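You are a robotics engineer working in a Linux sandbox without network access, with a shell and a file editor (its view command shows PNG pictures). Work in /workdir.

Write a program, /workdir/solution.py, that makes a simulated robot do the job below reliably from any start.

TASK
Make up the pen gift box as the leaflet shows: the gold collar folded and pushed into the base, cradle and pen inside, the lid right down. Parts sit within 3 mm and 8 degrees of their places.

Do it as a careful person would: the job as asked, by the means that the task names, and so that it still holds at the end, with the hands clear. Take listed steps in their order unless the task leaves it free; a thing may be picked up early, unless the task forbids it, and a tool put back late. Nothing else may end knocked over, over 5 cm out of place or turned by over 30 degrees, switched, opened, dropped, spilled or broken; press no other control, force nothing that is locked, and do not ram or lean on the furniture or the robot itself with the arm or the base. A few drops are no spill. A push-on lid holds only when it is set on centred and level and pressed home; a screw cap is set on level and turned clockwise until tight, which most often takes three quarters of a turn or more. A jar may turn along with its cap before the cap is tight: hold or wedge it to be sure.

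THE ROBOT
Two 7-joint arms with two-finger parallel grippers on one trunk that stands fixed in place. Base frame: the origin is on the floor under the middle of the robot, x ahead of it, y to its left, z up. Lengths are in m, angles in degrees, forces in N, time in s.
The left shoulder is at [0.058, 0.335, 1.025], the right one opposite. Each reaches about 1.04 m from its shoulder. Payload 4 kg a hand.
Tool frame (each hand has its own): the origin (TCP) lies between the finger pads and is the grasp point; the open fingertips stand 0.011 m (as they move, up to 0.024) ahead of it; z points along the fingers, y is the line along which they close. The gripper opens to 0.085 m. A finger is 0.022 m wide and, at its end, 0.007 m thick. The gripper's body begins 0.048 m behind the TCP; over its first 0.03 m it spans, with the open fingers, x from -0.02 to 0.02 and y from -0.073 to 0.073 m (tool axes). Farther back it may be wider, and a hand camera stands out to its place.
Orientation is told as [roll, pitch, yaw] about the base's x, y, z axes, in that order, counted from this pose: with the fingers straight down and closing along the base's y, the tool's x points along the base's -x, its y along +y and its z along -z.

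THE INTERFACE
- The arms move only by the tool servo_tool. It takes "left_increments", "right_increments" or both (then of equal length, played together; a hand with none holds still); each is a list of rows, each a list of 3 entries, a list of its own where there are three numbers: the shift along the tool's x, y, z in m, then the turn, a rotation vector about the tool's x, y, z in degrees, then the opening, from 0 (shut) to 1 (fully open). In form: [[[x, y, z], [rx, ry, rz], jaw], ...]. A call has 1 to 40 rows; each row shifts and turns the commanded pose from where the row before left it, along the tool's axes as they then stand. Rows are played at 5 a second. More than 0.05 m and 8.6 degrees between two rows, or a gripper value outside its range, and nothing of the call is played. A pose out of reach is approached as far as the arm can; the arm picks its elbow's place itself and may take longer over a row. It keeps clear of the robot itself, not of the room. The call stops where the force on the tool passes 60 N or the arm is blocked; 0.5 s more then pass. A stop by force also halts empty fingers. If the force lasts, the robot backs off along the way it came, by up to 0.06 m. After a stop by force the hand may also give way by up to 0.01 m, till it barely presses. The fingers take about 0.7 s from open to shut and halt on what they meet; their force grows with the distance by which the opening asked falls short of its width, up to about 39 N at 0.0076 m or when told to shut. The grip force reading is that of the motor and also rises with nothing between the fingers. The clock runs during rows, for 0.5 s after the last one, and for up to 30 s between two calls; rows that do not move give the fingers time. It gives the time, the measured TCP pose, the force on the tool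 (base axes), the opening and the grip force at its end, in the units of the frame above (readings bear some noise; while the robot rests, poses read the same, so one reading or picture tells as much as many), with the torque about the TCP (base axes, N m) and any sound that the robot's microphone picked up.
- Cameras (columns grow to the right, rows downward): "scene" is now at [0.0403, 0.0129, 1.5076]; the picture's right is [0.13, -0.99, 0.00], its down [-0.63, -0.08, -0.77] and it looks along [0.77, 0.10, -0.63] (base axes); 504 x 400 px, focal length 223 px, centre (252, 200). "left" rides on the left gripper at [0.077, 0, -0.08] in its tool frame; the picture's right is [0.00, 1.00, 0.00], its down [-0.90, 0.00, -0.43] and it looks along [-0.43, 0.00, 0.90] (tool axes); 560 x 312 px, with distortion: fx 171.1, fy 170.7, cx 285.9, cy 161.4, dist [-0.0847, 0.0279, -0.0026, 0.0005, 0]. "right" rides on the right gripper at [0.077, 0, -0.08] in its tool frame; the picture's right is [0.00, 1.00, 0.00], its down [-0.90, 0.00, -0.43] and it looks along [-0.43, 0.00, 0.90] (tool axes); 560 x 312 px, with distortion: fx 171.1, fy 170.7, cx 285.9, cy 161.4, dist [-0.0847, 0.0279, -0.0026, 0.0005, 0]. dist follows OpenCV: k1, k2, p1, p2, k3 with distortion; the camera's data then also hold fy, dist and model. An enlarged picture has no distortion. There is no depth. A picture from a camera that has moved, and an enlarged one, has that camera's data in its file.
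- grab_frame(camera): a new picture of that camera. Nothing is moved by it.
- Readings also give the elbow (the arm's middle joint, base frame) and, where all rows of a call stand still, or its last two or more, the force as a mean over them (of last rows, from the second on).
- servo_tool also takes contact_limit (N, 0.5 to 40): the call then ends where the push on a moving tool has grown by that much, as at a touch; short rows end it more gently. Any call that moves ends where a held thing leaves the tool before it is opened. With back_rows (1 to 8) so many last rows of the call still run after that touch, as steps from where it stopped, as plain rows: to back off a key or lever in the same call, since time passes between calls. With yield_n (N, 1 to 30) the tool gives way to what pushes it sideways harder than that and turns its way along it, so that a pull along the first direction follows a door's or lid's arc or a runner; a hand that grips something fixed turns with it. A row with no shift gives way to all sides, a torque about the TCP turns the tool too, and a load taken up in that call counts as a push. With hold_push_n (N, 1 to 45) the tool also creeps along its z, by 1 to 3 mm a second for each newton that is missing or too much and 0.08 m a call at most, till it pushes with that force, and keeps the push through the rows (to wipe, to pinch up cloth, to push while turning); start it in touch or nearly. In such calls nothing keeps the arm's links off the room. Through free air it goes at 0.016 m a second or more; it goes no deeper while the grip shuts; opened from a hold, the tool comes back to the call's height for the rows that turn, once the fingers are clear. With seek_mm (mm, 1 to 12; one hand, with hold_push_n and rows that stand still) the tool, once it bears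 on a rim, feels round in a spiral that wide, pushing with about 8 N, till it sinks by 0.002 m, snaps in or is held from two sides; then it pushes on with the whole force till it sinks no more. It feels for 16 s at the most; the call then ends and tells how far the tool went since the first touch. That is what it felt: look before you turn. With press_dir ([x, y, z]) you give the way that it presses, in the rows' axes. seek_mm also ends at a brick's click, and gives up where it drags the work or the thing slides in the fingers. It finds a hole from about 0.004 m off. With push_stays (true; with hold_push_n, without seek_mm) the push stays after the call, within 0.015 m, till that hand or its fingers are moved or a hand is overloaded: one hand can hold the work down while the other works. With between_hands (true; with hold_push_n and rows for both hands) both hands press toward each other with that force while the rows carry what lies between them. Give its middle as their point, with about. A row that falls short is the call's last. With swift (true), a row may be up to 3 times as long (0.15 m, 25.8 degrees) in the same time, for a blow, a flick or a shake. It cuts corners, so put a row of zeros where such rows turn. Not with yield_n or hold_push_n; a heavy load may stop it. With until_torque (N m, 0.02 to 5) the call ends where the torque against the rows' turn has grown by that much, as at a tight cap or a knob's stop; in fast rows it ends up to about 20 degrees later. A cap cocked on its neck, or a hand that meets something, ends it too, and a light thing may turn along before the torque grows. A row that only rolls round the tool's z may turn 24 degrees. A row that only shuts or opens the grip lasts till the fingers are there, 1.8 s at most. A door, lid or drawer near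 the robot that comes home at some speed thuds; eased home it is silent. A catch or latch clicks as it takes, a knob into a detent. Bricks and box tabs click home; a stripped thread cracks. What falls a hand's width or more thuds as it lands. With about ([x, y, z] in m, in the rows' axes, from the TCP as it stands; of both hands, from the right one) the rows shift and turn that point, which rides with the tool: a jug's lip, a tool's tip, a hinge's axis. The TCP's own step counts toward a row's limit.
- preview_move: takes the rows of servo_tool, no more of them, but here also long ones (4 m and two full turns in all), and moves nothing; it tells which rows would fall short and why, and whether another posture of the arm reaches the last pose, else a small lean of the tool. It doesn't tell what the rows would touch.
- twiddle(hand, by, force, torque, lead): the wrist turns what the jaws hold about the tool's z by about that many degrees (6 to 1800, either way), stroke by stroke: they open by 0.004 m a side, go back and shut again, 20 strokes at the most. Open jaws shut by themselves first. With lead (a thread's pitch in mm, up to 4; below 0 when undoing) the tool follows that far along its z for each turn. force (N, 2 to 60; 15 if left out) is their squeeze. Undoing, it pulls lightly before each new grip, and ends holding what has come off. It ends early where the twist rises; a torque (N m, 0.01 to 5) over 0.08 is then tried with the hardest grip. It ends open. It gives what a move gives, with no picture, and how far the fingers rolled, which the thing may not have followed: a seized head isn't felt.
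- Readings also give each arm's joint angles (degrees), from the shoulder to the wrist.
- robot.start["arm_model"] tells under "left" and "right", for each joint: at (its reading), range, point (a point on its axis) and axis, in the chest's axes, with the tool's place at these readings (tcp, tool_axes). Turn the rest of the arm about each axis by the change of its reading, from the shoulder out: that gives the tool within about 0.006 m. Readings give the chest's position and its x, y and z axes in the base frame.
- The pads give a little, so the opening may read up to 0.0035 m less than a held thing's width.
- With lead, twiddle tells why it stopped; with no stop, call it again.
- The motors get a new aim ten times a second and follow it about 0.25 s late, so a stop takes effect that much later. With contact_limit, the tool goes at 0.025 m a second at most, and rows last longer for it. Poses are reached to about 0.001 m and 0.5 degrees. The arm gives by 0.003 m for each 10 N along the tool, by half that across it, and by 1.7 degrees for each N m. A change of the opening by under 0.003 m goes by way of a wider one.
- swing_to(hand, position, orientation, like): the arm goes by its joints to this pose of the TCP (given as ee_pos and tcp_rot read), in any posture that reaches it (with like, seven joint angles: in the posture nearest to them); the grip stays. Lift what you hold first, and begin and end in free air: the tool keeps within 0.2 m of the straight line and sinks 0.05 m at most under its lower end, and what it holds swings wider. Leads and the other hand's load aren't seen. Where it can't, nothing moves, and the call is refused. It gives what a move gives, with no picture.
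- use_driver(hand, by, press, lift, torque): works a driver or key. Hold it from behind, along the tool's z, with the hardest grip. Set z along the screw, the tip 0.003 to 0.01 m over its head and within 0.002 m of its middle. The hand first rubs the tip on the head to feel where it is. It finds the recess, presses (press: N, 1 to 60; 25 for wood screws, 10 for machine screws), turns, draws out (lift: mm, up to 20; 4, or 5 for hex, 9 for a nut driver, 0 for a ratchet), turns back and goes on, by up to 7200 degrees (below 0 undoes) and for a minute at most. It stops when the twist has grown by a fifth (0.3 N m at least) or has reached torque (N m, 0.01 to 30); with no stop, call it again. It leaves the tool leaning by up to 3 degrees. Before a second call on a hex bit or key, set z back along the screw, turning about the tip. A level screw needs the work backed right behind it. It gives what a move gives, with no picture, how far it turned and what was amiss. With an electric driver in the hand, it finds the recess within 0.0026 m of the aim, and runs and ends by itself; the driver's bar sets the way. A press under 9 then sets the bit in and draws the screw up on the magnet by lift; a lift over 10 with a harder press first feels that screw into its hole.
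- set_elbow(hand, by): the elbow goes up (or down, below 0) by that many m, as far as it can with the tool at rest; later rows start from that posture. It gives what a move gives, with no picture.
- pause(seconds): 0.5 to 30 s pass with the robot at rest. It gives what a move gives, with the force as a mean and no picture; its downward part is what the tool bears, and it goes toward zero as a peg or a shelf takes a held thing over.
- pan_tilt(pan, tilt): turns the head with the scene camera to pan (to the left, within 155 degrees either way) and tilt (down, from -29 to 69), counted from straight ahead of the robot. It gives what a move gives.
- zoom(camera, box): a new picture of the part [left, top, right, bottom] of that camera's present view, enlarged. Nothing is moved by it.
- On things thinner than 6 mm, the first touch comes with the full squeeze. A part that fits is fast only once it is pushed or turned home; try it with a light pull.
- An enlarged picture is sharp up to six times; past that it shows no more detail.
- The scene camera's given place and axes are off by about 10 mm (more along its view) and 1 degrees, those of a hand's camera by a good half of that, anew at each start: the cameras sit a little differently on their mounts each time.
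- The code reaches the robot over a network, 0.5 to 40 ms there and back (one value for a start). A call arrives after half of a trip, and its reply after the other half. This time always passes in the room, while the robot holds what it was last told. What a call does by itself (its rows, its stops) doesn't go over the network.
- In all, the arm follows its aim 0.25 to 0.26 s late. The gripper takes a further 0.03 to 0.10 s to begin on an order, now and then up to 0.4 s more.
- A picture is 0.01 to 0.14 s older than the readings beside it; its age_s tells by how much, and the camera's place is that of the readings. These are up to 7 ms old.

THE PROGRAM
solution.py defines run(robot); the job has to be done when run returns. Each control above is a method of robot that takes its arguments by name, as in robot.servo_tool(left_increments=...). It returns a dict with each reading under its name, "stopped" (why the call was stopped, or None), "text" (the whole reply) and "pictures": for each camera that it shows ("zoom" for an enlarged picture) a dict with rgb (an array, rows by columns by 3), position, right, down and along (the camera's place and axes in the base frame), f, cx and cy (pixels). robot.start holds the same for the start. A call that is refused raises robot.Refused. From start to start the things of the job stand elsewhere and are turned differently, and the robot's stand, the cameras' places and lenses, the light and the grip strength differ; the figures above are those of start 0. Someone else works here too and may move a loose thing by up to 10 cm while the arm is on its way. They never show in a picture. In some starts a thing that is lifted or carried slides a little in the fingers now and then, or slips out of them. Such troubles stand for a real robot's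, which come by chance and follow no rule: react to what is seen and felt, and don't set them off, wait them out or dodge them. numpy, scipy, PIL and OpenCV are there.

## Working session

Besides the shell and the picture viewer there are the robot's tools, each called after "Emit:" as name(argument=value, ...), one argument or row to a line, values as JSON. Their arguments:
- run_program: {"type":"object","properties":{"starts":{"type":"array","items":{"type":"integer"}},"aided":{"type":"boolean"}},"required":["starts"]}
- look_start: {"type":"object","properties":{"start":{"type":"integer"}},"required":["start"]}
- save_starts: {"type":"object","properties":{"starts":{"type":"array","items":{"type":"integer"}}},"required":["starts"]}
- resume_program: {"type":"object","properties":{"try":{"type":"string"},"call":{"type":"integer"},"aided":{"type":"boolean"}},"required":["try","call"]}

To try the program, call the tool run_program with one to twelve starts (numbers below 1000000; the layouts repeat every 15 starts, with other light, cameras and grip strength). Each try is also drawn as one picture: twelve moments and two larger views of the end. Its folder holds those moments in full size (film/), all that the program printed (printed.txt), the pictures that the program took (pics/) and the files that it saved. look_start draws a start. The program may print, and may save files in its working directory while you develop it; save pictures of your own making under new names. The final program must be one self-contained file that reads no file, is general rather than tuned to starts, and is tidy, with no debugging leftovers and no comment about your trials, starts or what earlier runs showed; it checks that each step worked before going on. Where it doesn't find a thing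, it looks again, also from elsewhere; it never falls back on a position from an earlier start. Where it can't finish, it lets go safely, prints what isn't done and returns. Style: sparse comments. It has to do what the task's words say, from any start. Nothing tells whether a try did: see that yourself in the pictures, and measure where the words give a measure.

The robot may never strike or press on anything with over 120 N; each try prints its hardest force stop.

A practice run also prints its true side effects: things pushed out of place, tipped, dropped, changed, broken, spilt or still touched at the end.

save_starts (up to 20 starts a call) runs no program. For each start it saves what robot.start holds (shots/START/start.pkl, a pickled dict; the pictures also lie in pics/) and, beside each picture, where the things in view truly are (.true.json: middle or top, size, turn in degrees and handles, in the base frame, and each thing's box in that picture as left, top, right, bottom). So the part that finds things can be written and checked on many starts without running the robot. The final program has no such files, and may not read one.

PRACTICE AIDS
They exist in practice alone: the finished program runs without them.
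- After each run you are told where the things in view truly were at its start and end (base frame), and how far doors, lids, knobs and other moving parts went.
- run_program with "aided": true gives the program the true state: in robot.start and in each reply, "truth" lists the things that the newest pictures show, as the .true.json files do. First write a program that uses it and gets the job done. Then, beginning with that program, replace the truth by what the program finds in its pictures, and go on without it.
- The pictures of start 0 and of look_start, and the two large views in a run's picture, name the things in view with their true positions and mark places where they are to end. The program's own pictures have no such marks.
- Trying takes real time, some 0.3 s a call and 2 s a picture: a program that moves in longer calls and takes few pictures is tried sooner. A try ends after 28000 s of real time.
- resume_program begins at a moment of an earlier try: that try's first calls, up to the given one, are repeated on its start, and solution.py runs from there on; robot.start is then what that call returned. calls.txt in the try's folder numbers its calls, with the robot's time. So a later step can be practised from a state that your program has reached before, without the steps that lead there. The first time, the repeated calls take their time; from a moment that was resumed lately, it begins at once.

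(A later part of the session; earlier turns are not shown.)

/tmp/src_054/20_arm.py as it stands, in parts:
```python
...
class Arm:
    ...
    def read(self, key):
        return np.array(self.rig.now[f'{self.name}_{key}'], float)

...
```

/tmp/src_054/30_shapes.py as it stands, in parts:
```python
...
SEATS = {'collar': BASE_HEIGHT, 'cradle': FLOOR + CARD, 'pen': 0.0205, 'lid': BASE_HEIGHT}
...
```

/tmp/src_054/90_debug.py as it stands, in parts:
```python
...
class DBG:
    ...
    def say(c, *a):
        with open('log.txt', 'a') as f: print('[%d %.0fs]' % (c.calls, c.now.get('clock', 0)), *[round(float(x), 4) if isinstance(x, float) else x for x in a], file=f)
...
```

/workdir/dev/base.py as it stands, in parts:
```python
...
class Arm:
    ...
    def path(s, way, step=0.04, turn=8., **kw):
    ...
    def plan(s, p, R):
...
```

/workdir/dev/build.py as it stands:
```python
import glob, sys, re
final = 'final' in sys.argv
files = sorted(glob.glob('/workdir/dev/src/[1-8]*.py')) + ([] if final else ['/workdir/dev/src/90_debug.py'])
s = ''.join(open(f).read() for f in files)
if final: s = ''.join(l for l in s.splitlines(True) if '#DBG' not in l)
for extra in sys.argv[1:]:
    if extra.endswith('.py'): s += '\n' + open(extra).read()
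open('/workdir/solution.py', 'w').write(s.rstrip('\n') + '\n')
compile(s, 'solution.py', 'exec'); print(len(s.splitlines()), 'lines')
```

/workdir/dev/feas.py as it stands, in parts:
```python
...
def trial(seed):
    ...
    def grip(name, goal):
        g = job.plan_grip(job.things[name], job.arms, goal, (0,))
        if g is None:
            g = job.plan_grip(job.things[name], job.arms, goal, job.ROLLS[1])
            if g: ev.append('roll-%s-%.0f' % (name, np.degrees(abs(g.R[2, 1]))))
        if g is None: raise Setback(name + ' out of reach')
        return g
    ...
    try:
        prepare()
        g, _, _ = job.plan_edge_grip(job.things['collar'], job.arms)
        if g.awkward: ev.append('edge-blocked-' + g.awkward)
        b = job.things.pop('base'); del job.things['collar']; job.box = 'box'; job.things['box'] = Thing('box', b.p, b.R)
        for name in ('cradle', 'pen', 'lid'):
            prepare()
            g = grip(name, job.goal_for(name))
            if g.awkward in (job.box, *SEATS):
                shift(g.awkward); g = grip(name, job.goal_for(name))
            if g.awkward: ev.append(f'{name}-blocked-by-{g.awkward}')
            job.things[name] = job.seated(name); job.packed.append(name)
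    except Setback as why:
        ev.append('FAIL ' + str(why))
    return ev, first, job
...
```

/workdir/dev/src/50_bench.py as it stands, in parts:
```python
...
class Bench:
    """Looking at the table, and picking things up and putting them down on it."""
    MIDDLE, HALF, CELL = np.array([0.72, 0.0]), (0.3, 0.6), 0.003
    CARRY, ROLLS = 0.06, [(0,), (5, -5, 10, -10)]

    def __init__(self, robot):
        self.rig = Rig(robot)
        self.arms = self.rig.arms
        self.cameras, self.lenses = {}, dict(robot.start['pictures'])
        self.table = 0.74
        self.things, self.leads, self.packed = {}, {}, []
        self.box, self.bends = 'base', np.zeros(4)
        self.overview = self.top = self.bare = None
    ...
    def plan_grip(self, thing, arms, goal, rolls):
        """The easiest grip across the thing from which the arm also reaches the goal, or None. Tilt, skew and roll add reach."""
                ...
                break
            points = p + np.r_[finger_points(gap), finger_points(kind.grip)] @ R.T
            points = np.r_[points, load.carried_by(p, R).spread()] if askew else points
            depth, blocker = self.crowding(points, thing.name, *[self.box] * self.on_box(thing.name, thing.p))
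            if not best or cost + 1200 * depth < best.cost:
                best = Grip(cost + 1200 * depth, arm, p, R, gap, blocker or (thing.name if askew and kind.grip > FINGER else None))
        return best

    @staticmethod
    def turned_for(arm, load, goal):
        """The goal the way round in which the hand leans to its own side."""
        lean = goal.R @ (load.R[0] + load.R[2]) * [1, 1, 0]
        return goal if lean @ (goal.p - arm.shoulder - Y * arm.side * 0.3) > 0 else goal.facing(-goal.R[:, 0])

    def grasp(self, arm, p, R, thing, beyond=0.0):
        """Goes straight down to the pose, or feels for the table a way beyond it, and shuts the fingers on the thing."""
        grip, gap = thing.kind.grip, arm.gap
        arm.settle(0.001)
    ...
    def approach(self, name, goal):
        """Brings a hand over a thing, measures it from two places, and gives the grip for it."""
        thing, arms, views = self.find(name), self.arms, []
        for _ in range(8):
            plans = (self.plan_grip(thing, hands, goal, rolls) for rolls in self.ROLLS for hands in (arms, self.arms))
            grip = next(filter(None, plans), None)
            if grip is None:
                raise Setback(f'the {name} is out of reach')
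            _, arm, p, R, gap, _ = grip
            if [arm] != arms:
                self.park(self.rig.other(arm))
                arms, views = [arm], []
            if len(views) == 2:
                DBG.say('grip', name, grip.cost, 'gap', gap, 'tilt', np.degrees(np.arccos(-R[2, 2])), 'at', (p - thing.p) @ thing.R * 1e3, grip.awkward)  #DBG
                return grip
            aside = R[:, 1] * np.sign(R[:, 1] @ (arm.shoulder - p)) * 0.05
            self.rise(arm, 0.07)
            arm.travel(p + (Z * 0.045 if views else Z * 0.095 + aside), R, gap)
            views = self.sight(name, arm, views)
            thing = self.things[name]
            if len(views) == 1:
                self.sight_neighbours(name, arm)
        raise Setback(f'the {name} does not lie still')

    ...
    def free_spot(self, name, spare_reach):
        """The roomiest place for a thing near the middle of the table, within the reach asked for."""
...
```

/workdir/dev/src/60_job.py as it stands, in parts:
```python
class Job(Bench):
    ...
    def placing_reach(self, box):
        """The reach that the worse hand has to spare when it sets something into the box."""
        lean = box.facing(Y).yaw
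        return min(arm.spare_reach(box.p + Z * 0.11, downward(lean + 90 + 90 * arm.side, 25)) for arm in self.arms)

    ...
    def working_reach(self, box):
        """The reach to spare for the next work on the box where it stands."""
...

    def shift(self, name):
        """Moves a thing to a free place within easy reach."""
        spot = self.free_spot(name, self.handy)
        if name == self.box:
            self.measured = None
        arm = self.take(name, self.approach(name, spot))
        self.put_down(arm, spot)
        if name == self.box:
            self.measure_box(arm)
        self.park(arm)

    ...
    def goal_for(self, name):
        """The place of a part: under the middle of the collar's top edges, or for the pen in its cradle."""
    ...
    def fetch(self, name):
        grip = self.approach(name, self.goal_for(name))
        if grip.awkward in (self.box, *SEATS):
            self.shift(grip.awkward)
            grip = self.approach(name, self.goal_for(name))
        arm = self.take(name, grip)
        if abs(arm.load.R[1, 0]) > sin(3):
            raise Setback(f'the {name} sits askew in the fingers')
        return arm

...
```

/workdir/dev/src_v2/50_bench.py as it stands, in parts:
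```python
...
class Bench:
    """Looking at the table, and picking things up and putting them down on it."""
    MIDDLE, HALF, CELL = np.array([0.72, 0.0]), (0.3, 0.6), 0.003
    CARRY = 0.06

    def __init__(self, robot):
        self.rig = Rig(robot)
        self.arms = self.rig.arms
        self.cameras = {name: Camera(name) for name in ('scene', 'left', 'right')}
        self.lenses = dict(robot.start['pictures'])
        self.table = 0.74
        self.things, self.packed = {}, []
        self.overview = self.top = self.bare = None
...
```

```bash
cd /workdir && cat > /tmp/q.py <<'E'
from dev.feas import *
for seed in (298,333,367,21):
    ev, first, job = trial(seed)
    b=job.things['box']; print(seed, ev, b.p, b.yaw, job.working_reach(b), job.packed)
    lid=first['lid']; job.packed=['cradle','pen']
    g=job.plan_grip(lid, job.arms, job.goal_for('lid'), (0,)); print(' direct', g and (g.cost,g.arm.name,g.awkward))
    job.things['lid']=lid
    try:
        spot=job.free_spot('lid', job.handy); print(' spot', spot.p, spot.yaw, job.placing_reach(spot))
        for r in job.ROLLS:
            g=job.plan_grip(lid, job.arms, spot, r); print(' shift', g and (g.cost,g.arm.name,g.awkward))
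    except Setback as w: print(w)
E
python3 /tmp/q.py 2>&1 || PYTHONPATH=$PYTHONPATH:/workdir python3 /tmp/q.py
```

```text
298 ['shift-base', 'FAIL lid out of reach'] [ 0.57 -0.1   0.74] 90.0 0.12064740844329225 ['cradle', 'pen']
 direct (np.float64(4.369862084908249), 'right', 'lid')
 spot [0.77 0.03 0.74] 90.0 -0.03703370320143995
 shift None
 shift None
333 ['shift-base', 'FAIL lid out of reach'] [0.59 0.   0.74] 90.0 0.1414506530898164 ['cradle', 'pen']
 direct (np.float64(6.3049983113255585), 'right', 'lid')
 spot [0.78 0.   0.74] 90.0 -0.03575638842430151
 shift None
 shift None
367 ['shift-base', 'FAIL lid out of reach'] [0.57 0.   0.74] 90.0 0.15646514294002256 ['cradle', 'pen']
 direct (np.float64(4.0345004879064685), 'right', 'lid')
 spot [0.8  0.   0.74] 90.0 -0.054511219848013215
 shift None
 shift None
21 ['shift-base', 'shift-lid-blocked-by-box', 'shift-lid'] [ 0.68 -0.1   0.74] 105.00000000000001 0.04868936842176386 ['cradle', 'pen', 'lid']
 direct (np.float64(4.305192349151023), 'right', 'lid')
 spot [0.78 0.06 0.74] 90.0 -0.05410998058058203
 shift (np.float64(13.064226384815345), 'left', 'box')
 shift (np.float64(10.843480207042305), 'left', 'lid')
```

```bash
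cd /workdir && python3 - <<'E'
import sys; sys.path.insert(0,'/workdir')
from dev.ed import F
with F('50') as f:
    f.rep('''            plans = (self.plan_grip(thing, hands, goal, rolls) for rolls in self.ROLLS for hands in (arms, self.arms))
            grip = next(filter(None, plans), None)
''','''            grip = self.choose_grip(thing, goal, arms)
''')
    f.rep('''    @staticmethod
    def turned_for(''','''    def choose_grip(self, thing, goal, arms):
        """A grip with one of these arms if possible, and with a roll only if need be."""
        plans = (self.plan_grip(thing, hands, goal, rolls) for rolls in ((0,), (5, -5, 10, -10)) for hands in (arms, self.arms))
        return next(filter(None, plans), None)

    @staticmethod
    def turned_for(''')
    f.rep("    CARRY, ROLLS = 0.06, [(0,), (5, -5, 10, -10)]\n","    CARRY = 0.06\n")
with F('60') as f:
    f.rep('''    def shift(self, name):
''','''    def movable(self, name):
        with suppress(Setback):
            grip = self.choose_grip(self.things[name], self.free_spot(name, self.handy), self.arms)
            return grip is not None and grip.awkward in (None, name)
        return False

    def shift(self, name):
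''')
    f.rep("if grip.awkward in (self.box, *SEATS):","if grip.awkward in (self.box, *SEATS) and self.movable(grip.awkward):")
s=open('dev/feas.py').read()
a=s.index("        g = job.plan_grip(job.things[name], job.arms, goal, (0,))"); b=s.index("        if g is None: raise")
s=s[:a]+"        g = job.choose_grip(job.things[name], goal, job.arms)\n        if g and abs(g.R[2, 1]) > 0.02: ev.append('roll-%s-%.0f' % (name, np.degrees(abs(g.R[2, 1]))))\n"+s[b:]
s=s.replace("if g.awkward in (job.box, *SEATS):","if g.awkward in (job.box, *SEATS) and job.movable(g.awkward):")
open('dev/feas.py','w').write(s)
E
cat dev/faults.py; cat dev/plan.py
```

```text
LAYOUT = {(0.802, 0.118): 0, (0.817, 0.106): 1, (0.856, 0.149): 2, (0.832, 0.013): 3, (0.816, 0.15): 4, (0.812, 0.073): 5, (0.826, 0.268): 6, (0.783, 0.039): 7, (0.752, -0.098): 8, (0.82, -0.001): 9, (0.839, 0.035): 10, (0.81, 0.165): 11, (0.816, -0.023): 12, (0.833, 0.131): 13, (0.801, -0.074): 14}
class Faulty(Job):
    faults = set(); stop_after = None
    def once(self, name):
        if name in self.faults:
            self.faults.remove(name); DBG.say('FAULT', name); return True
    def drop(self, *arms):
        for gaps in ([a.width + 0.012 for a in arms], [a.gap for a in arms]):
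            with suppress(Exception):
                self.rig.call('servo_tool', **{a.name + '_increments': [[[0, 0, 0], [0, 0, 0], min(1, g / OPEN)]] * 5 for a, g in zip(arms, gaps)})
        DBG.say('dropped', DBG.where('base', 'collar', 'cradle', 'pen', 'lid'))
        raise Setback('the held thing left the tool')
    def set_tray(self, tray):
        if self.once('putback'): raise Setback('injected')
        if self.once('traydrop'):
            base = self.things['base']
            self.carry_tray(tray, tray.placed((tray.p + base.p) / 2 * [1, 1, 0] + Z * self.table, tray.R), 0.08); self.drop(*self.arms)
        if self.once('onetab'):
            self.carry_tray(tray, self.things['base'], 0.085); self.drop(self.rig.left)
        super().set_tray(tray)
    def carry_tray(self, tray, place, height, step=0.02):
        if step == 0.004 and self.once('offcentre'): place = place.nudged([0.001, 0.004])
        return super().carry_tray(tray, place, height, step)
    def take_blank(self):
        arm = super().take_blank()
        if self.once('flatdrop'):
            far = 'far' in self.faults
            spot = self.free_spot('collar', lambda s: (min(arm.spare_reach(*arm.load.hand_for(s.facing(arm.carried.R[:, 0]))) - 0.005, s.p[0] - 0.72*far), 0))
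            p, R = arm.load.hand_for(spot.facing(arm.carried.R[:, 0])); arm.travel(p + Z * 0.06, R); self.drop(arm)
        return arm
    def present(self, holder, station):
        if self.once('stationdrop') or (self.bends[:2].max() > 40 and self.once('halfdrop')): self.drop(holder)
        return super().present(holder, station)
    def check_load(self, arm, *views):
        if views and self.once(arm.load.name + 'drop'): self.drop(arm)
        super().check_load(arm, *views)
    def hover(self, arm):
        p, R = super().hover(arm)
        if self.once(arm.load.name + 'low'): self.drop(arm)
        if self.once(arm.load.name + 'off'):
            p = p + self.things[self.box].R[:, 0] * 0.004; arm.move(arm.p + self.things[self.box].R[:, 0] * 0.004)
        return p, R
    def lid_step(self):
        if 'short' not in self.faults: super().lid_step()
    def pack(self, *a):
        if 'short' not in self.faults: super().pack(*a)
def run(robot):
    DBG.begin(robot)
    job = Faulty(robot)
    job.layout = LAYOUT[tuple(DBG.T['pen box base']['centre'][:2])]; job.faults = set(PLAN[job.layout])
    if job.once('displaced'):
        job.calibrate(); job.survey('base', 'collar'); arm = job.take_blank(); c = arm.origin
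        p, R = arm.load.hand_for(c.placed(c.p + SHIFT[job.layout], c.R))
        arm.travel(p + Z * 0.05, R); arm.lower(p - Z * 0.012, 2.5); job.let_go(arm); job.park(arm)
        DBG.say('displaced', DBG.where('collar')); robot.start.update({k: v for k, v in job.rig.now.items() if k not in ('pictures', 'arm_model')})
        faults = job.faults; job = Faulty(robot); job.faults = faults
    job.work()
    DBG.end()
PLAN = {k: ['displaced', 'short'] for k in range(15)}
SHIFT = {2: [-0.05, 0, 0], 4: [-0.085, 0, 0], 1: [-0.09, -0.02, 0], 9: [-0.09, 0.03, 0], 3: [-0.085, 0.1, 0], 6: [0.085, -0.03, 0]}
```

```bash
cd /workdir && python3 - <<'E'
s=open('dev/faults.py').read()
s=s.replace('''    def lid_step(self):
''','''    rolled = ()
    def choose_grip(self, thing, goal, arms):
        for r in (5, 10):
            if 'roll%d' % r in self.faults and thing.name not in self.rolled:
                g = self.plan_grip(thing, arms, goal, (r, -r)) or self.plan_grip(thing, self.arms, goal, (r, -r))
                if g: return g
        return super().choose_grip(thing, goal, arms)
    def take(self, name, grip):
        DBG.say('take', name, 'roll', np.degrees(grip.R[2, 1]))
        self.rolled = (*self.rolled, name)
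        return super().take(name, grip)
    def movable(self, name):
        return 'direct' not in self.faults and super().movable(name)
    def lid_step(self):
''')
s=s.replace("        self.rolled = (*self.rolled, name)\n","        self.rolled = (*self.rolled, name)\n")
open('dev/faults.py','w').write(s)
open('dev/plan.py','w').write("PLAN = {k: ['roll10'] for k in range(15)}\nPLAN.update({5: ['direct'], 7: ['direct'], 8: ['direct'], 3: ['roll5'], 13: ['roll5', 'direct'], 12: ['roll10', 'direct']})\n")
E
python3 dev/build.py dev/faults.py dev/plan.py; grep -l "grip lid.* lid$" runs/05[34]*/log.txt | sed 's/.*start//;s/.log.txt//' | awk '{print $1%15}' | sort -n | uniq | tr '\n' ' '
```

```text
1938 lines
```

Emit:
run_program(
  starts=[65,67,68,70,72,73,63,66,69,74],
  aided=true,
)

```text
start 65: the program ran to its end; ended at 657 s after 498 calls; force stops 0; side effects: none; picture: runs/055_start65/film.png
truly, at the start (base frame, m): pen box base middle [0.812, 0.073, 0.752], turned -173.0 degrees; gold card collar middle [0.641, 0.072, 0.753], turned -89.0 degrees; velvet pen cradle middle [0.723, 0.323, 0.751], turned -127.0 degrees; lacquer pen middle [0.542, -0.189, 0.746], turned 88.0 degrees; pen box lid middle [0.835, -0.244, 0.75], turned 94.0 degrees; pen rest middle [0.618, -0.127, 0.745], turned -78.0 degrees; gold card collar left wall middle [0.64, 0.171, 0.753], turned to -0.0 degrees (shut 90.0, open 0.0); gold card collar front wall middle [0.599, 0.072, 0.753], turned to -0.0 degrees (shut 90.0, open 0.0); gold card collar right wall middle [0.642, -0.026, 0.753], turned to -0.0 degrees (shut 90.0, open 0.0); gold card collar back wall middle [0.683, 0.073, 0.753], turned to -0.0 degrees (shut 90.0, open 0.0)
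truly, at the end (base frame, m): pen box base middle [0.593, 0.225, 0.752], turned -105.0 degrees; gold card collar middle [0.593, 0.225, 0.744], turned -105.0 degrees; velvet pen cradle middle [0.594, 0.224, 0.755], turned 75.0 degrees; lacquer pen middle [0.594, 0.225, 0.767], turned 75.0 degrees; pen box lid middle [0.593, 0.224, 0.774], turned 75.0 degrees; gold card collar left wall middle [0.614, 0.304, 0.76], turned to 91.3 degrees (shut 90.0, open 0.0); gold card collar front wall middle [0.568, 0.232, 0.76], turned to 89.1 degrees (shut 90.0, open 0.0); gold card collar back wall middle [0.618, 0.219, 0.76], turned to 88.9 degrees (shut 90.0, open 0.0); gold card collar right wall middle [0.572, 0.145, 0.76], turned to 87.3 degrees (shut 90.0, open 0.0)
truly, parts that move: gold card collar left wall turns from 90 (shut) to 0 (open) degrees: -0 at the start, -4.7 to 91.4 on the way, 91.3 at the end; gold card collar front wall turns from 90 (shut) to 0 (open) degrees: -0 at the start, -0 to 89.2 on the way, 89.1 at the end; gold card collar right wall turns from 90 (shut) to 0 (open) degrees: -0 at the start, -3.8 to 96 on the way, 87.3 at the end; gold card collar back wall turns from 90 (shut) to 0 (open) degrees: -0 at the start, -0.7 to 89.3 on the way, 88.9 at the end
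pen: the pen is not in its place
lid: the lid sits askew in the fingers
The gift box is made up.

start 67: the program ran to its end; ended at 651 s after 518 calls; force stops 0; side effects: none; picture: runs/055_start67/film.png
truly, at the start (base frame, m): pen box base middle [0.783, 0.039, 0.752], turned -86.0 degrees; gold card collar middle [0.637, -0.064, 0.753], turned -80.0 degrees; velvet pen cradle middle [0.756, 0.229, 0.751], turned -119.0 degrees; lacquer pen middle [0.594, -0.321, 0.749], turned -17.0 degrees; pen box lid middle [0.843, -0.19, 0.75], turned -99.0 degrees; pen rest middle [0.634, -0.32, 0.745], turned -82.0 degrees; gold card collar right wall middle [0.655, -0.161, 0.753], turned to -0.0 degrees (shut 90.0, open 0.0); gold card collar front wall middle [0.596, -0.071, 0.753], turned to -0.0 degrees (shut 90.0, open 0.0); gold card collar left wall middle [0.62, 0.033, 0.753], turned to -0.0 degrees (shut 90.0, open 0.0); gold card collar back wall middle [0.679, -0.056, 0.753], turned to -0.0 degrees (shut 90.0, open 0.0)
truly, at the end (base frame, m): pen box base middle [0.576, 0.165, 0.752], turned -92.0 degrees; gold card collar middle [0.577, 0.164, 0.744], turned -92.0 degrees; velvet pen cradle middle [0.578, 0.164, 0.756], turned 88.0 degrees; lacquer pen middle [0.578, 0.162, 0.767], turned 88.0 degrees; pen box lid middle [0.58, 0.164, 0.774], turned -92.0 degrees; pen rest middle [0.634, -0.32, 0.745], turned -82.0 degrees; gold card collar left wall middle [0.58, 0.247, 0.761], turned to 89.4 degrees (shut 90.0, open 0.0); gold card collar front wall middle [0.551, 0.165, 0.761], turned to 85.0 degrees (shut 90.0, open 0.0); gold card collar back wall middle [0.602, 0.164, 0.76], turned to 90.7 degrees (shut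 90.0, open 0.0)
truly, parts that move: gold card collar right wall turns from 90 (shut) to 0 (open) degrees: -0 at the start, -4.8 to 89.4 on the way, 88.8 at the end; gold card collar front wall turns from 90 (shut) to 0 (open) degrees: -0 at the start, -0 to 88 on the way, 85 at the end; gold card collar left wall turns from 90 (shut) to 0 (open) degrees: -0 at the start, -4 to 99 on the way, 89.4 at the end; gold card collar back wall turns from 90 (shut) to 0 (open) degrees: -0 at the start, -0 to 90.7 on the way, 90.7 at the end
lid: the lid sits askew in the fingers
lid: the lid is not centred
lid: the lid is not centred
lid: the lid is not centred
lid: the lid is not centred
lid: the lid is not centred
lid: the lid is not centred
lid: the lid is not centred
Not done: lid

start 68: the program ran to its end; ended at 492 s after 381 calls; force stops 0; side effects: none; picture: runs/055_start68/film.png
truly, at the start (base frame, m): pen box base middle [0.752, -0.098, 0.752], turned -95.0 degrees; gold card collar middle [0.636, -0.107, 0.753], turned -99.0 degrees; velvet pen cradle middle [0.67, 0.209, 0.751], turned -86.0 degrees; lacquer pen middle [0.71, -0.32, 0.746], turned 76.0 degrees; pen box lid middle [0.821, -0.39, 0.75], turned 94.0 degrees; gold card collar left wall middle [0.651, -0.009, 0.753], turned to -0.0 degrees (shut 90.0, open 0.0); gold card collar right wall middle [0.621, -0.205, 0.753], turned to -0.0 degrees (shut 90.0, open 0.0); gold card collar front wall middle [0.595, -0.101, 0.753], turned to -0.0 degrees (shut 90.0, open 0.0); pen rest middle [0.65, -0.3, 0.745], turned -90.0 degrees; gold card collar back wall middle [0.677, -0.113, 0.753], turned to -0.0 degrees (shut 90.0, open 0.0)
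truly, at the end (base frame, m): pen box base middle [0.583, 0.106, 0.752], turned -91.0 degrees; gold card collar middle [0.583, 0.106, 0.744], turned -91.0 degrees; velvet pen cradle middle [0.582, 0.105, 0.755], turned -91.0 degrees; lacquer pen middle [0.582, 0.105, 0.767], turned 89.0 degrees; pen box lid middle [0.583, 0.106, 0.774], turned -91.0 degrees; pen rest middle [0.65, -0.3, 0.745], turned -90.0 degrees; gold card collar left wall middle [0.584, 0.188, 0.76], turned to 88.5 degrees (shut 90.0, open 0.0)
truly, parts that move: gold card collar left wall turns from 90 (shut) to 0 (open) degrees: -0 at the start, -3.9 to 99.7 on the way, 88.5 at the end; gold card collar right wall turns from 90 (shut) to 0 (open) degrees: -0 at the start, -4.6 to 90.5 on the way, 89.6 at the end; gold card collar front wall turns from 90 (shut) to 0 (open) degrees: -0 at the start, -0.1 to 90 on the way, 88.6 at the end; gold card collar back wall turns from 90 (shut) to 0 (open) degrees: -0 at the start, -0.2 to 89.8 on the way, 89.4 at the end
lid: the lid sits askew in the fingers
The gift box is made up.

start 70: the program ran to its end; ended at 515 s after 388 calls; force stops 0; side effects: none; picture: runs/055_start70/film.png
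truly, at the start (base frame, m): pen box base middle [0.839, 0.035, 0.752], turned 93.0 degrees; gold card collar middle [0.667, 0.004, 0.753], turned -80.0 degrees; velvet pen cradle middle [0.628, 0.212, 0.751], turned 38.0 degrees; lacquer pen middle [0.608, -0.293, 0.746], turned -47.0 degrees; pen box lid middle [0.789, -0.258, 0.75], turned 150.0 degrees; gold card collar left wall middle [0.65, 0.101, 0.753], turned to -0.0 degrees (shut 90.0, open 0.0); pen rest middle [0.65, -0.2, 0.745], turned -90.0 degrees; gold card collar right wall middle [0.685, -0.093, 0.753], turned to -0.0 degrees (shut 90.0, open 0.0); gold card collar front wall middle [0.626, -0.003, 0.753], turned to -0.0 degrees (shut 90.0, open 0.0); gold card collar back wall middle [0.708, 0.011, 0.753], turned to -0.0 degrees (shut 90.0, open 0.0)
truly, at the end (base frame, m): pen box base middle [0.568, -0.118, 0.752], turned 92.0 degrees; gold card collar middle [0.568, -0.117, 0.744], turned -88.0 degrees; velvet pen cradle middle [0.568, -0.118, 0.755], turned 92.0 degrees; lacquer pen middle [0.568, -0.119, 0.767], turned 92.0 degrees; pen box lid middle [0.569, -0.118, 0.774], turned -88.0 degrees; gold card collar right wall middle [0.57, -0.2, 0.76], turned to 87.7 degrees (shut 90.0, open 0.0); pen rest middle [0.65, -0.2, 0.745], turned -90.0 degrees
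truly, parts that move: gold card collar left wall turns from 90 (shut) to 0 (open) degrees: -0 at the start, -4.4 to 97 on the way, 90.6 at the end; gold card collar right wall turns from 90 (shut) to 0 (open) degrees: -0 at the start, -4.3 to 88.4 on the way, 87.7 at the end; gold card collar front wall turns from 90 (shut) to 0 (open) degrees: -0 at the start, -0 to 89.8 on the way, 89.6 at the end; gold card collar back wall turns from 90 (shut) to 0 (open) degrees: -0 at the start, -0.5 to 89 on the way, 88.4 at the end
The gift box is made up.

start 72: the program ran to its end; ended at 528 s after 386 calls; force stops 0; side effects: none; picture: runs/055_start72/film.png
truly, at the start (base frame, m): pen box base middle [0.816, -0.023, 0.752], turned 159.0 degrees; gold card collar middle [0.604, 0.068, 0.753], turned -83.0 degrees; velvet pen cradle middle [0.82, 0.154, 0.751], turned -38.0 degrees; lacquer pen middle [0.592, -0.17, 0.749], turned 154.0 degrees; pen box lid middle [0.758, -0.244, 0.75], turned -67.0 degrees; gold card collar left wall middle [0.593, 0.166, 0.753], turned to -0.0 degrees (shut 90.0, open 0.0); gold card collar front wall middle [0.563, 0.063, 0.753], turned to -0.0 degrees (shut 90.0, open 0.0); gold card collar back wall middle [0.646, 0.073, 0.753], turned to -0.0 degrees (shut 90.0, open 0.0); gold card collar right wall middle [0.616, -0.03, 0.753], turned to -0.0 degrees (shut 90.0, open 0.0); pen rest middle [0.629, -0.181, 0.745], turned -102.0 degrees
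truly, at the end (base frame, m): pen box base middle [0.702, 0.001, 0.752], turned 90.0 degrees; gold card collar middle [0.702, 0.001, 0.744], turned -90.0 degrees; velvet pen cradle middle [0.702, 0.002, 0.755], turned -90.0 degrees; lacquer pen middle [0.702, 0.001, 0.767], turned 90.0 degrees; pen box lid middle [0.702, 0.001, 0.774], turned 90.0 degrees
truly, parts that move: gold card collar left wall turns from 90 (shut) to 0 (open) degrees: -0 at the start, -3.9 to 99.9 on the way, 90.4 at the end; gold card collar front wall turns from 90 (shut) to 0 (open) degrees: -0 at the start, -0 to 89 on the way, 88.8 at the end; gold card collar back wall turns from 90 (shut) to 0 (open) degrees: -0 at the start, -0 to 90.2 on the way, 89.2 at the end; gold card collar right wall turns from 90 (shut) to 0 (open) degrees: -0 at the start, -4.7 to 89.5 on the way, 87.9 at the end
The gift box is made up.

start 73: the program ran to its end; ended at 443 s after 345 calls; force stops 0; side effects: none; picture: runs/055_start73/film.png
truly, at the start (base frame, m): pen box base middle [0.833, 0.131, 0.752], turned -118.0 degrees; gold card collar middle [0.613, 0.1, 0.753], turned -70.0 degrees; velvet pen cradle middle [0.68, 0.367, 0.751], turned 81.0 degrees; lacquer pen middle [0.578, -0.132, 0.746], turned -141.0 degrees; pen box lid middle [0.784, -0.208, 0.75], turned -95.0 degrees; gold card collar left wall middle [0.579, 0.192, 0.753], turned to -0.0 degrees (shut 90.0, open 0.0); gold card collar front wall middle [0.574, 0.085, 0.753], turned to -0.0 degrees (shut 90.0, open 0.0); gold card collar back wall middle [0.652, 0.114, 0.753], turned to -0.0 degrees (shut 90.0, open 0.0); pen rest middle [0.65, -0.15, 0.745], turned -90.0 degrees; gold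 card collar right wall middle [0.648, 0.007, 0.753], turned to -0.0 degrees (shut 90.0, open 0.0)
truly, at the end (base frame, m): pen box base middle [0.602, -0.273, 0.752], turned -60.0 degrees; gold card collar middle [0.602, -0.273, 0.744], turned -60.0 degrees; velvet pen cradle middle [0.601, -0.273, 0.755], turned -59.0 degrees; lacquer pen middle [0.601, -0.273, 0.767], turned -59.0 degrees; pen box lid middle [0.602, -0.272, 0.774], turned -60.0 degrees; gold card collar right wall middle [0.643, -0.344, 0.76], turned to 90.1 degrees (shut 90.0, open 0.0); gold card collar front wall middle [0.58, -0.286, 0.76], turned to 90.0 degrees (shut 90.0, open 0.0); gold card collar back wall middle [0.624, -0.26, 0.76], turned to 87.9 degrees (shut 90.0, open 0.0); gold card collar left wall middle [0.56, -0.202, 0.76], turned to 88.1 degrees (shut 90.0, open 0.0)
truly, parts that move: gold card collar left wall turns from 90 (shut) to 0 (open) degrees: -0 at the start, -3.6 to 100.4 on the way, 88.1 at the end; gold card collar front wall turns from 90 (shut) to 0 (open) degrees: -0 at the start, -0 to 91.6 on the way, 90 at the end; gold card collar back wall turns from 90 (shut) to 0 (open) degrees: -0 at the start, -0 to 88.1 on the way, 87.9 at the end; gold card collar right wall turns from 90 (shut) to 0 (open) degrees: -0 at the start, -4.6 to 91.2 on the way, 90.1 at the end
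The gift box is made up.

start 63: the program ran to its end; ended at 485 s after 378 calls; force stops 0; side effects: none; picture: runs/055_start63/film.png
truly, at the start (base frame, m): pen box base middle [0.832, 0.013, 0.752], turned 120.0 degrees; gold card collar middle [0.684, -0.04, 0.753], turned -106.0 degrees; velvet pen cradle middle [0.768, 0.297, 0.751], turned 122.0 degrees; lacquer pen middle [0.568, -0.2, 0.751], turned -85.0 degrees; pen box lid middle [0.787, -0.297, 0.75], turned 130.0 degrees; pen rest middle [0.568, -0.2, 0.745], turned -85.0 degrees; gold card collar left wall middle [0.711, 0.055, 0.753], turned to -0.0 degrees (shut 90.0, open 0.0); gold card collar front wall middle [0.644, -0.028, 0.753], turned to -0.0 degrees (shut 90.0, open 0.0); gold card collar right wall middle [0.656, -0.135, 0.753], turned to -0.0 degrees (shut 90.0, open 0.0); gold card collar back wall middle [0.724, -0.052, 0.753], turned to -0.0 degrees (shut 90.0, open 0.0)
truly, at the end (base frame, m): pen box base middle [0.59, 0.058, 0.752], turned 74.0 degrees; gold card collar middle [0.589, 0.058, 0.744], turned -106.0 degrees; velvet pen cradle middle [0.589, 0.059, 0.755], turned 74.0 degrees; lacquer pen middle [0.589, 0.058, 0.767], turned -106.0 degrees; pen box lid middle [0.59, 0.057, 0.774], turned -106.0 degrees; pen rest middle [0.567, -0.199, 0.745], turned -85.0 degrees
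truly, parts that move: gold card collar left wall turns from 90 (shut) to 0 (open) degrees: -0 at the start, -4.5 to 91.6 on the way, 91.2 at the end; gold card collar front wall turns from 90 (shut) to 0 (open) degrees: -0 at the start, -0 to 91.5 on the way, 90.5 at the end; gold card collar right wall turns from 90 (shut) to 0 (open) degrees: -0 at the start, -3.7 to 100.5 on the way, 87.3 at the end; gold card collar back wall turns from 90 (shut) to 0 (open) degrees: -0 at the start, -1.2 to 88.1 on the way, 87.5 at the end
The gift box is made up.

start 66: the program ran to its end; ended at 544 s after 408 calls; force stops 0; side effects: none; picture: runs/055_start66/film.png
truly, at the start (base frame, m): pen box base middle [0.826, 0.268, 0.752], turned -91.0 degrees; gold card collar middle [0.607, 0.186, 0.753], turned -80.0 degrees; velvet pen cradle middle [0.702, 0.377, 0.751], turned -85.0 degrees; lacquer pen middle [0.584, -0.06, 0.746], turned -105.0 degrees; pen box lid middle [0.726, 0.076, 0.75], turned -84.0 degrees; pen rest middle [0.65, -0.1, 0.745], turned -90.0 degrees; gold card collar left wall middle [0.59, 0.284, 0.753], turned to -0.0 degrees (shut 90.0, open 0.0); gold card collar right wall middle [0.623, 0.089, 0.753], turned to -0.0 degrees (shut 90.0, open 0.0); gold card collar front wall middle [0.565, 0.179, 0.753], turned to -0.0 degrees (shut 90.0, open 0.0); gold card collar back wall middle [0.648, 0.194, 0.753], turned to -0.0 degrees (shut 90.0, open 0.0)
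truly, at the end (base frame, m): pen box base middle [0.599, -0.239, 0.752], turned -76.0 degrees; gold card collar middle [0.6, -0.24, 0.744], turned -76.0 degrees; velvet pen cradle middle [0.599, -0.239, 0.755], turned -76.0 degrees; lacquer pen middle [0.599, -0.239, 0.767], turned -76.0 degrees; pen box lid middle [0.599, -0.239, 0.774], turned -76.0 degrees; gold card collar right wall middle [0.619, -0.319, 0.76], turned to 91.2 degrees (shut 90.0, open 0.0); gold card collar front wall middle [0.574, -0.246, 0.76], turned to 88.1 degrees (shut 90.0, open 0.0); gold card collar back wall middle [0.624, -0.234, 0.76], turned to 89.8 degrees (shut 90.0, open 0.0); wooden block middle [0.607, 0.186, 0.746], turned -80.0 degrees; gold card collar left wall middle [0.58, -0.159, 0.76], turned to 87.3 degrees (shut 90.0, open 0.0)
truly, parts that move: gold card collar left wall turns from 90 (shut) to 0 (open) degrees: -0 at the start, -4 to 96.1 on the way, 87.3 at the end; gold card collar right wall turns from 90 (shut) to 0 (open) degrees: -0 at the start, -4.8 to 91.5 on the way, 91.2 at the end; gold card collar front wall turns from 90 (shut) to 0 (open) degrees: -0 at the start, -0 to 89.5 on the way, 88.1 at the end; gold card collar back wall turns from 90 (shut) to 0 (open) degrees: -0 at the start, -0 to 90.2 on the way, 89.8 at the end
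collar: stopped in row 4 (left hand): the held thing left the tool; the commanded pose is now the measured one
The gift box is made up.

start 69: the program ran to its end; ended at 507 s after 378 calls; force stops 0; side effects: none; picture: runs/055_start69/film.png
truly, at the start (base frame, m): pen box base middle [0.82, -0.001, 0.752], turned 60.0 degrees; gold card collar middle [0.665, 0.096, 0.753], turned -103.0 degrees; velvet pen cradle middle [0.786, 0.313, 0.751], turned 30.0 degrees; lacquer pen middle [0.609, -0.125, 0.75], turned -170.0 degrees; pen box lid middle [0.781, -0.239, 0.75], turned 72.0 degrees; gold card collar front wall middle [0.624, 0.106, 0.753], turned to -0.0 degrees (shut 90.0, open 0.0); gold card collar left wall middle [0.688, 0.192, 0.753], turned to -0.0 degrees (shut 90.0, open 0.0); gold card collar back wall middle [0.706, 0.087, 0.753], turned to -0.0 degrees (shut 90.0, open 0.0); gold card collar right wall middle [0.642, 0.0, 0.753], turned to -0.0 degrees (shut 90.0, open 0.0); pen rest middle [0.635, -0.108, 0.745], turned -91.0 degrees
truly, at the end (base frame, m): pen box base middle [0.589, 0.252, 0.752], turned 76.0 degrees; gold card collar middle [0.59, 0.253, 0.744], turned -104.0 degrees; velvet pen cradle middle [0.59, 0.254, 0.755], turned -103.0 degrees; lacquer pen middle [0.59, 0.254, 0.767], turned 77.0 degrees; pen box lid middle [0.589, 0.252, 0.774], turned 76.0 degrees; gold card collar left wall middle [0.609, 0.332, 0.76], turned to 91.9 degrees (shut 90.0, open 0.0); gold card collar front wall middle [0.565, 0.259, 0.76], turned to 88.4 degrees (shut 90.0, open 0.0); gold card collar back wall middle [0.615, 0.247, 0.76], turned to 89.6 degrees (shut 90.0, open 0.0); gold card collar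 right wall middle [0.57, 0.172, 0.76], turned to 86.8 degrees (shut 90.0, open 0.0)
truly, parts that move: gold card collar front wall turns from 90 (shut) to 0 (open) degrees: -0 at the start, -0 to 89.3 on the way, 88.4 at the end; gold card collar left wall turns from 90 (shut) to 0 (open) degrees: -0 at the start, -4.6 to 92.4 on the way, 91.9 at the end; gold card collar back wall turns from 90 (shut) to 0 (open) degrees: -0 at the start, -0.3 to 90.1 on the way, 89.6 at the end; gold card collar right wall turns from 90 (shut) to 0 (open) degrees: -0 at the start, -3.5 to 96.6 on the way, 86.8 at the end
The gift box is made up.

start 74: the program ran to its end; ended at 494 s after 374 calls; force stops 0; side effects: none; picture: runs/055_start74/film.png
truly, at the start (base frame, m): pen box base middle [0.801, -0.074, 0.752], turned 57.0 degrees; gold card collar middle [0.603, -0.003, 0.753], turned -103.0 degrees; velvet pen cradle middle [0.758, 0.21, 0.751], turned 52.0 degrees; lacquer pen middle [0.592, -0.154, 0.746], turned 13.0 degrees; pen box lid middle [0.872, -0.271, 0.75], turned 23.0 degrees; gold card collar left wall middle [0.625, 0.093, 0.753], turned to -0.0 degrees (shut 90.0, open 0.0); gold card collar front wall middle [0.562, 0.006, 0.753], turned to -0.0 degrees (shut 90.0, open 0.0); gold card collar back wall middle [0.643, -0.013, 0.753], turned to -0.0 degrees (shut 90.0, open 0.0); gold card collar right wall middle [0.58, -0.1, 0.753], turned to -0.0 degrees (shut 90.0, open 0.0); pen rest middle [0.65, -0.25, 0.745], turned -90.0 degrees
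truly, at the end (base frame, m): pen box base middle [0.59, 0.224, 0.752], turned 74.0 degrees; gold card collar middle [0.59, 0.223, 0.744], turned -106.0 degrees; velvet pen cradle middle [0.59, 0.224, 0.755], turned -106.0 degrees; lacquer pen middle [0.59, 0.225, 0.767], turned -106.0 degrees; pen box lid middle [0.59, 0.224, 0.774], turned 74.0 degrees; gold card collar left wall middle [0.612, 0.303, 0.76], turned to 87.7 degrees (shut 90.0, open 0.0); gold card collar front wall middle [0.565, 0.23, 0.76], turned to 88.9 degrees (shut 90.0, open 0.0); gold card collar back wall middle [0.615, 0.217, 0.76], turned to 89.1 degrees (shut 90.0, open 0.0); pen rest middle [0.65, -0.25, 0.745], turned -90.0 degrees; gold card collar right wall middle [0.568, 0.144, 0.76], turned to 90.6 degrees (shut 90.0, open 0.0)
truly, parts that move: gold card collar left wall turns from 90 (shut) to 0 (open) degrees: -0 at the start, -4.2 to 88.1 on the way, 87.7 at the end; gold card collar front wall turns from 90 (shut) to 0 (open) degrees: -0 at the start, -0 to 89.5 on the way, 88.9 at the end; gold card collar back wall turns from 90 (shut) to 0 (open) degrees: -0 at the start, -0.6 to 90.7 on the way, 89.1 at the end; gold card collar right wall turns from 90 (shut) to 0 (open) degrees: -0 at the start, -3.9 to 100.7 on the way, 90.6 at the end
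The gift box is made up.
```

```bash
cd /workdir && awk '/===== lid/{p=1} p' runs/055_start67/log.txt | cut -c1-230 | head -90; grep -h "take\|SETBACK" runs/055_start65/log.txt | cut -c1-200
```

```text
[299 388s] ===== lid
[300 388s] #54 rest  scene [ 635.2 -318.7  740.7] tilt [0. 0.]  m [0.82] err [1.2 1.3 0.7] yaw 1.5
[300 388s] stands 0.9024 [-0.13 -0.54  0.  ] 0.298 green 0.80577296
[303 395s] #55 lid  right [ 843.8 -190.4  740.7] tilt [-0.  0.]  m [1.] err [ 0.8 -0.4  0.7] yaw 0.1
[306 397s] #56 lid  right [ 843.5 -190.6  740.6] tilt [ 0. -0.]  m [1.   0.98] err [ 0.5 -0.6  0.6] yaw -0.0
[306 397s] grip lid 4.9182 gap 0.0784 tilt 42.0 at [-8.38  1.78 25.33] lid
[306 397s] take lid roll 0.0
[311 405s] grasp right lid width 0.0621 force 31.3 [-0.5  0.3  2.9] [ 0.04 -1.08  1.08]
[314 407s] #57 lid held right [ 843.8 -191.9  800.1] tilt [-0.6  0. ]  m [0.99] err [0.8 0.2 1.1] yaw 0.5 t0
[314 407s] SETBACK the lid sits askew in the fingers at work:1766 > lid_step:1921 > lid_step:1708 > fetch:1315
[314 407s] spot lid [727.    15.   740.65] 90.0 score 0.0212
[323 424s] ===== lid
[325 425s] #58 rest  scene [ 635.2 -318.8  740.7] tilt [0. 0.]  m [0.82] err [1.2 1.2 0.7] yaw 1.5
[325 425s] stands 0.9024 [-0.13 -0.53  0.  ] 0.3401 green 0.8104641
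[328 431s] #59 lid  left [725.9  14.8 740.6] tilt [-0. -0.]  m [1.] err [-1.1 -0.2  0.6] yaw -0.0
[331 434s] #60 lid  left [726.   14.6 740.5] tilt [-0. -0.]  m [1.   0.97] err [-1.  -0.4  0.5] yaw -0.0
[331 434s] grip lid 2.1769 gap 0.072 tilt 15.0 at [ 3.31  0.   25.01] None
[331 434s] take lid roll -0.0
[336 441s] grasp left lid width 0.058 force 33.5 [-1.9  0.6  1. ] [ 0.6  -0.63  1.08]
[339 444s] #61 lid held left [726.8  14.5 800.4] tilt [ 0.1 -0.2]  m [1.] err [-0.3 -0.5  0.4] yaw 0.0 t0
[342 447s] stands 0.9507 [-0.08 -0.13  0.  ] 0.0213 green 0.8961363
[343 447s] #62 lid held left [583.6 163.2 803.6] tilt [-0.2 -0.2]  m [0.99 1.  ] err [-0.4 -0.8  0.6] yaw 0.6 t0
[346 450s] stands 0.9744 [-0.14 -0.21  0.  ] 0.019 green 0.9029728
[347 450s] #63 lid held left [583.8 163.4 790.6] tilt [-0.1 -0.2]  m [0.98 1.  ] err [-0.3 -0.5  0.6] yaw 0.6 t0
[348 451s] ease [ 0.05 -0.33  8.68] [-0.14 -0.19  0.19] [-0.1 -1.4 -0.7] [-0.02  0.01  0.  ]
[349 451s] ease [-0.15 -0.13  6.68] [-0.14 -0.19  0.19] [-0.1  0.   0.4] [-0.01 -0.03 -0.01]
[350 452s] ease [-0.15 -0.23  3.98] [-0.15  0.39  0.23] [ 0.3  0.4 -1.6] [-0.04  0.02  0.  ]
[351 453s] ease [ 0.25 -0.43  1.88] [-0.14 -0.19  0.19] [-0.5 -0.1 -0.7] [-0.03 -0.01 -0.02]
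[352 454s] ease [ 0.15 -0.63 -0.12] [-0.14 -0.19  0.19] [-0.3 -0.4 -0.6] [0. 0. 0.]
[352 454s] poised lid [-1. -1. 46.] yaw 0 tilt 0
[352 454s] ease [ 0.15 -0.63 15.63] [-0.14 -0.19  0.19] [-0.3 -0.4 -0.6] [0. 0. 0.]
[353 454s] ease [-0.75 -0.73 13.23] [-0.14 -0.19  0.19] [-0.6 -0.2 -0.2] [-0.01  0.    0.02]
[354 455s] ease [ 0.45  0.37 13.23] [-0.14 -0.19  0.19] [-0.3  0.3 -0.2] [ 0.02  0.   -0.03]
[355 456s] ease [ 0.55  0.17 12.13] [ 0.06 -0.09  0.16] [ 0.2 -0.2  1.9] [0.15 0.07 0.03]
[356 456s] ease [ 0.75  0.27 11.93] [0.05 0.01 0.13] [0.1 0.1 6. ] [0.18 0.21 0.  ]
[357 457s] ease [ 0.55  0.27 11.83] [0.05 0.01 0.23] [ 0.2 -0.4  7.7] [0.15 0.21 0.01]
[358 458s] ease [ 0.65  0.07 11.73] [0.05 0.01 0.23] [ 0.4  1.4 10.7] [ 0.15  0.31 -0.05]
[359 459s] ease [ 0.65 -0.13 11.43] [0.05 0.1  0.21] [-0.5  1.2 13.7] [ 0.19  0.39 -0.02]
[360 459s] ease [ 0.75 -0.43 11.23] [0.05 0.1  0.21] [ 0.1  2.2 17.3] [ 0.17  0.52 -0.02]
[361 460s] ease [ 0.45 -0.83 10.73] [-0.05  0.2   0.18] [-0.7  1.5 20.4] [ 0.16  0.6  -0.03]
[362 461s] ease [ 0.65 -0.63  5.73] [-0.45  0.19  0.18] [ 0.   0.9 16.5] [-0.09  0.5   0.1 ]
[363 462s] ease [ 0.45 -0.63  5.93] [-0.45  0.    0.23] [ 0.4 -0.2 15.9] [-0.02  0.47 -0.02]
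[364 462s] ease [ 0.45 -0.73  5.63] [-0.25  0.39  0.23] [ 0.3  0.1 19.9] [0.03 0.6  0.25]
[365 463s] ease [ 0.45 -0.73  5.53] [-0.25  0.29  0.35] [-0.1  0.7 22.6] [-0.12  0.72  0.21]
[365 463s] lid push 0.0055 [-0.1  0.7 22.6] [-0.12  0.72  0.21]
[366 465s] MOVED pen box base [0.581, 0.163, 0.752] -89.0 -> [0.574, 0.165, 0.752] -92.0 tilt 0 hand 0.05 lid_step>insert_lid>let_go>move
[366 465s] MOVED gold card collar [0.582, 0.163, 0.743] -89.0 -> [0.574, 0.165, 0.744] -92.0 tilt 0 hand 0.05 lid_step>insert_lid>let_go>move
[366 465s] MOVED velvet pen cradle [0.583, 0.163, 0.755] 91.0 -> [0.575, 0.165, 0.755] 88.0 tilt 0 hand 0.04 lid_step>insert_lid>let_go>move
[366 465s] MOVED lacquer pen [0.582, 0.161, 0.766] 91.0 -> [0.575, 0.163, 0.767] 88.0 tilt 124 hand 0.03 lid_step>insert_lid>let_go>move
[366 465s] MOVED pen box lid [0.585, 0.163, 0.781] -89.0 -> [0.578, 0.165, 0.778] -92.0 tilt 9 hand 0.02 lid_step>insert_lid>let_go>move
[374 476s] STOP stopped in row 1 (left hand): the held thing left the tool; the commanded pose is now the measured one lid_step>lid_step>lower>move
[379 480s] lid press -0.0012 [-4.3  1.2 13.4] [ 0.05  0.07 -0.02]
[380 481s] STOP stopped in row 3 (left hand): the held thing left the tool; the commanded pose is now the measured one lid_step>lid_step>rise>move
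[384 484s] #64 closed  left [580.  163.5 740.6] tilt [-0.  0.] [-0.   0.1 -0.5] m [0.98] err [ 4.  -0.5  0.6] yaw 0.4
[387 487s] #65 closed  left [576.2 163.6 740.6] tilt [-0.  0.] [ 0.1 -3.5 -0.3] m [0.99 0.98] err [ 0.2 -0.4  0.6] yaw 0.4
[391 492s] aim 1.0 [ 0.06 -0.02 -0.68 -0.   -0.01 -0.  ]
[391 492s] SETBACK the lid is not centred at work:1766 > lid_step:1921 > lid_step:1721
[391 492s] ===== lid
[392 492s] #66 rest  scene [ 635.1 -318.8  740.7] tilt [0. 0.]  m [0.85] err [1.1 1.2 0.7] yaw 1.4
[392 492s] #67 rest  scene [647.9 -85.1 740.7] tilt [-0.  0.]  m [0.72] err [ 13.9 234.9   0.7] yaw 3.1
[392 492s] stands 0.9655 [-0.07 -0.22  0.  ] -0.0106 green 0.627186
[399 503s] lid press -0.0012 [-2.1  0.3 12.3] [0.05 0.09 0.02]
[400 504s] STOP stopped in row 3 (left hand): the held thing left the tool; the commanded pose is now the measured one lid_step>lid_step>rise>move
[404 508s] #68 closed  left [576.4 164.  740.6] tilt [0. 0.] [ 0.1 -3.  -0.5] m [0.98] err [ 1.4 -1.   0.6] yaw 0.5
[407 511s] #69 closed  left [576.1 163.9 740.6] tilt [-0.  0.] [ 0.2 -3.  -0.3] m [0.98 0.98] err [ 1.1 -1.1  0.6] yaw 0.5
[412 520s] aim 1.0 [-0.05 -0.03  0.23  0.01  0.    0.  ]
[412 520s] SETBACK the lid is not centred at work:1766 > lid_step:1921 > lid_step:1721
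[412 520s] ===== lid
[413 520s] #70 rest  scene [ 635.3 -318.8  740.7] tilt [0. 0.]  m [0.82] err [1.3 1.2 0.7] yaw 1.6
[413 520s] #71 rest  scene [648.  -84.8 740.7] tilt [0. 0.]  m [0.73] err [ 14.  235.2   0.7] yaw 2.5
[413 520s] #72 rest  scene [634.9 -17.6 740.7] tilt [0. 0.]  m [0.41] err [  0.9 302.4   0.7] yaw 3.6
[413 520s] stands 0.9828 [-0.05  0.15  0.  ] 0.0531 green 0.646871
[420 531s] lid press -0.0012 [-3.3  0.  12.7] [ 0.02  0.08 -0.01]
[421 532s] STOP stopped in row 3 (left hand): the held thing left the tool; the commanded pose is now the measured one lid_step>lid_step>rise>move
[425 536s] #73 closed  left [577.2 163.6 740.6] tilt [0. 0.] [ 0.2 -2.9 -0.4] m [0.97] err [ 1.2 -1.4  0.6] yaw 0.5
[428 539s] #74 closed  left [576.2 163.8 740.6] tilt [-0.  0.] [ 0.1 -3.6 -0.3] m [0.98 0.99] err [ 0.2 -1.2  0.6] yaw 0.5
[433 546s] aim 1.0 [ 0.2   0.02 -0.62 -0.01  0.01 -0.01]
[433 546s] SETBACK the lid is not centred at work:1766 > lid_step:1921 > lid_step:1721
[433 546s] ===== lid
[434 546s] #75 rest  scene [ 635.1 -319.4  740.7] tilt [0. 0.]  m [0.82] err [1.1 0.6 0.7] yaw 1.6
[434 546s] #76 rest  scene [648.  -85.7 740.7] tilt [0. 0.]  m [0.78] err [ 14.  234.3   0.7] yaw 3.2
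[434 546s] #77 rest  scene [635.5 -20.5 740.7] tilt [0. 0.]  m [0.41] err [  1.5 299.5   0.7] yaw 3.5
[434 546s] stands 1.0 [-0.02 -0.19  0.  ] 0.0912 green 0.6190851
[441 557s] lid press -0.0012 [-3.8  0.8 12.9] [0.02 0.04 0.  ]
[442 558s] STOP stopped in row 3 (left hand): the held thing left the tool; the commanded pose is now the measured one lid_step>lid_step>rise>move
[446 562s] #78 closed  left [577.3 164.1 740.7] tilt [0. 0.] [ 0.1 -3.7 -0.3] m [0.98] err [ 0.3 -0.9  0.7] yaw 0.5
[449 565s] #79 closed  left [577.5 163.2 740.4] tilt [-0.  0.] [ 0.8 -3.2  0. ] m [0.98 0.99] err [ 0.5 -1.8  0.4] yaw 0.5
[454 572s] aim 0.9623 [-0.   -0.05 -0.36  0.   -0.01  0.01]
[454 572s] SETBACK the lid is not centred at work:1766 > lid_step:1921 > lid_step:1721
[454 572s] ===== lid
[48 80s] take base roll -0.0
[206 288s] take box roll -0.0
[247 340s] take cradle roll -0.0
[315 423s] take pen roll 0.0054
[359 475s] SETBACK the pen is not in its place at work:1766 > <lambda>:1758 > pack:1923 > pack:1648
[411 547s] take lid roll 0.0
[421 560s] SETBACK the lid sits askew in the fingers at work:1766 > lid_step:1921 > lid_step:1708 > fetch:1315
[438 589s] take lid roll -0.0
```

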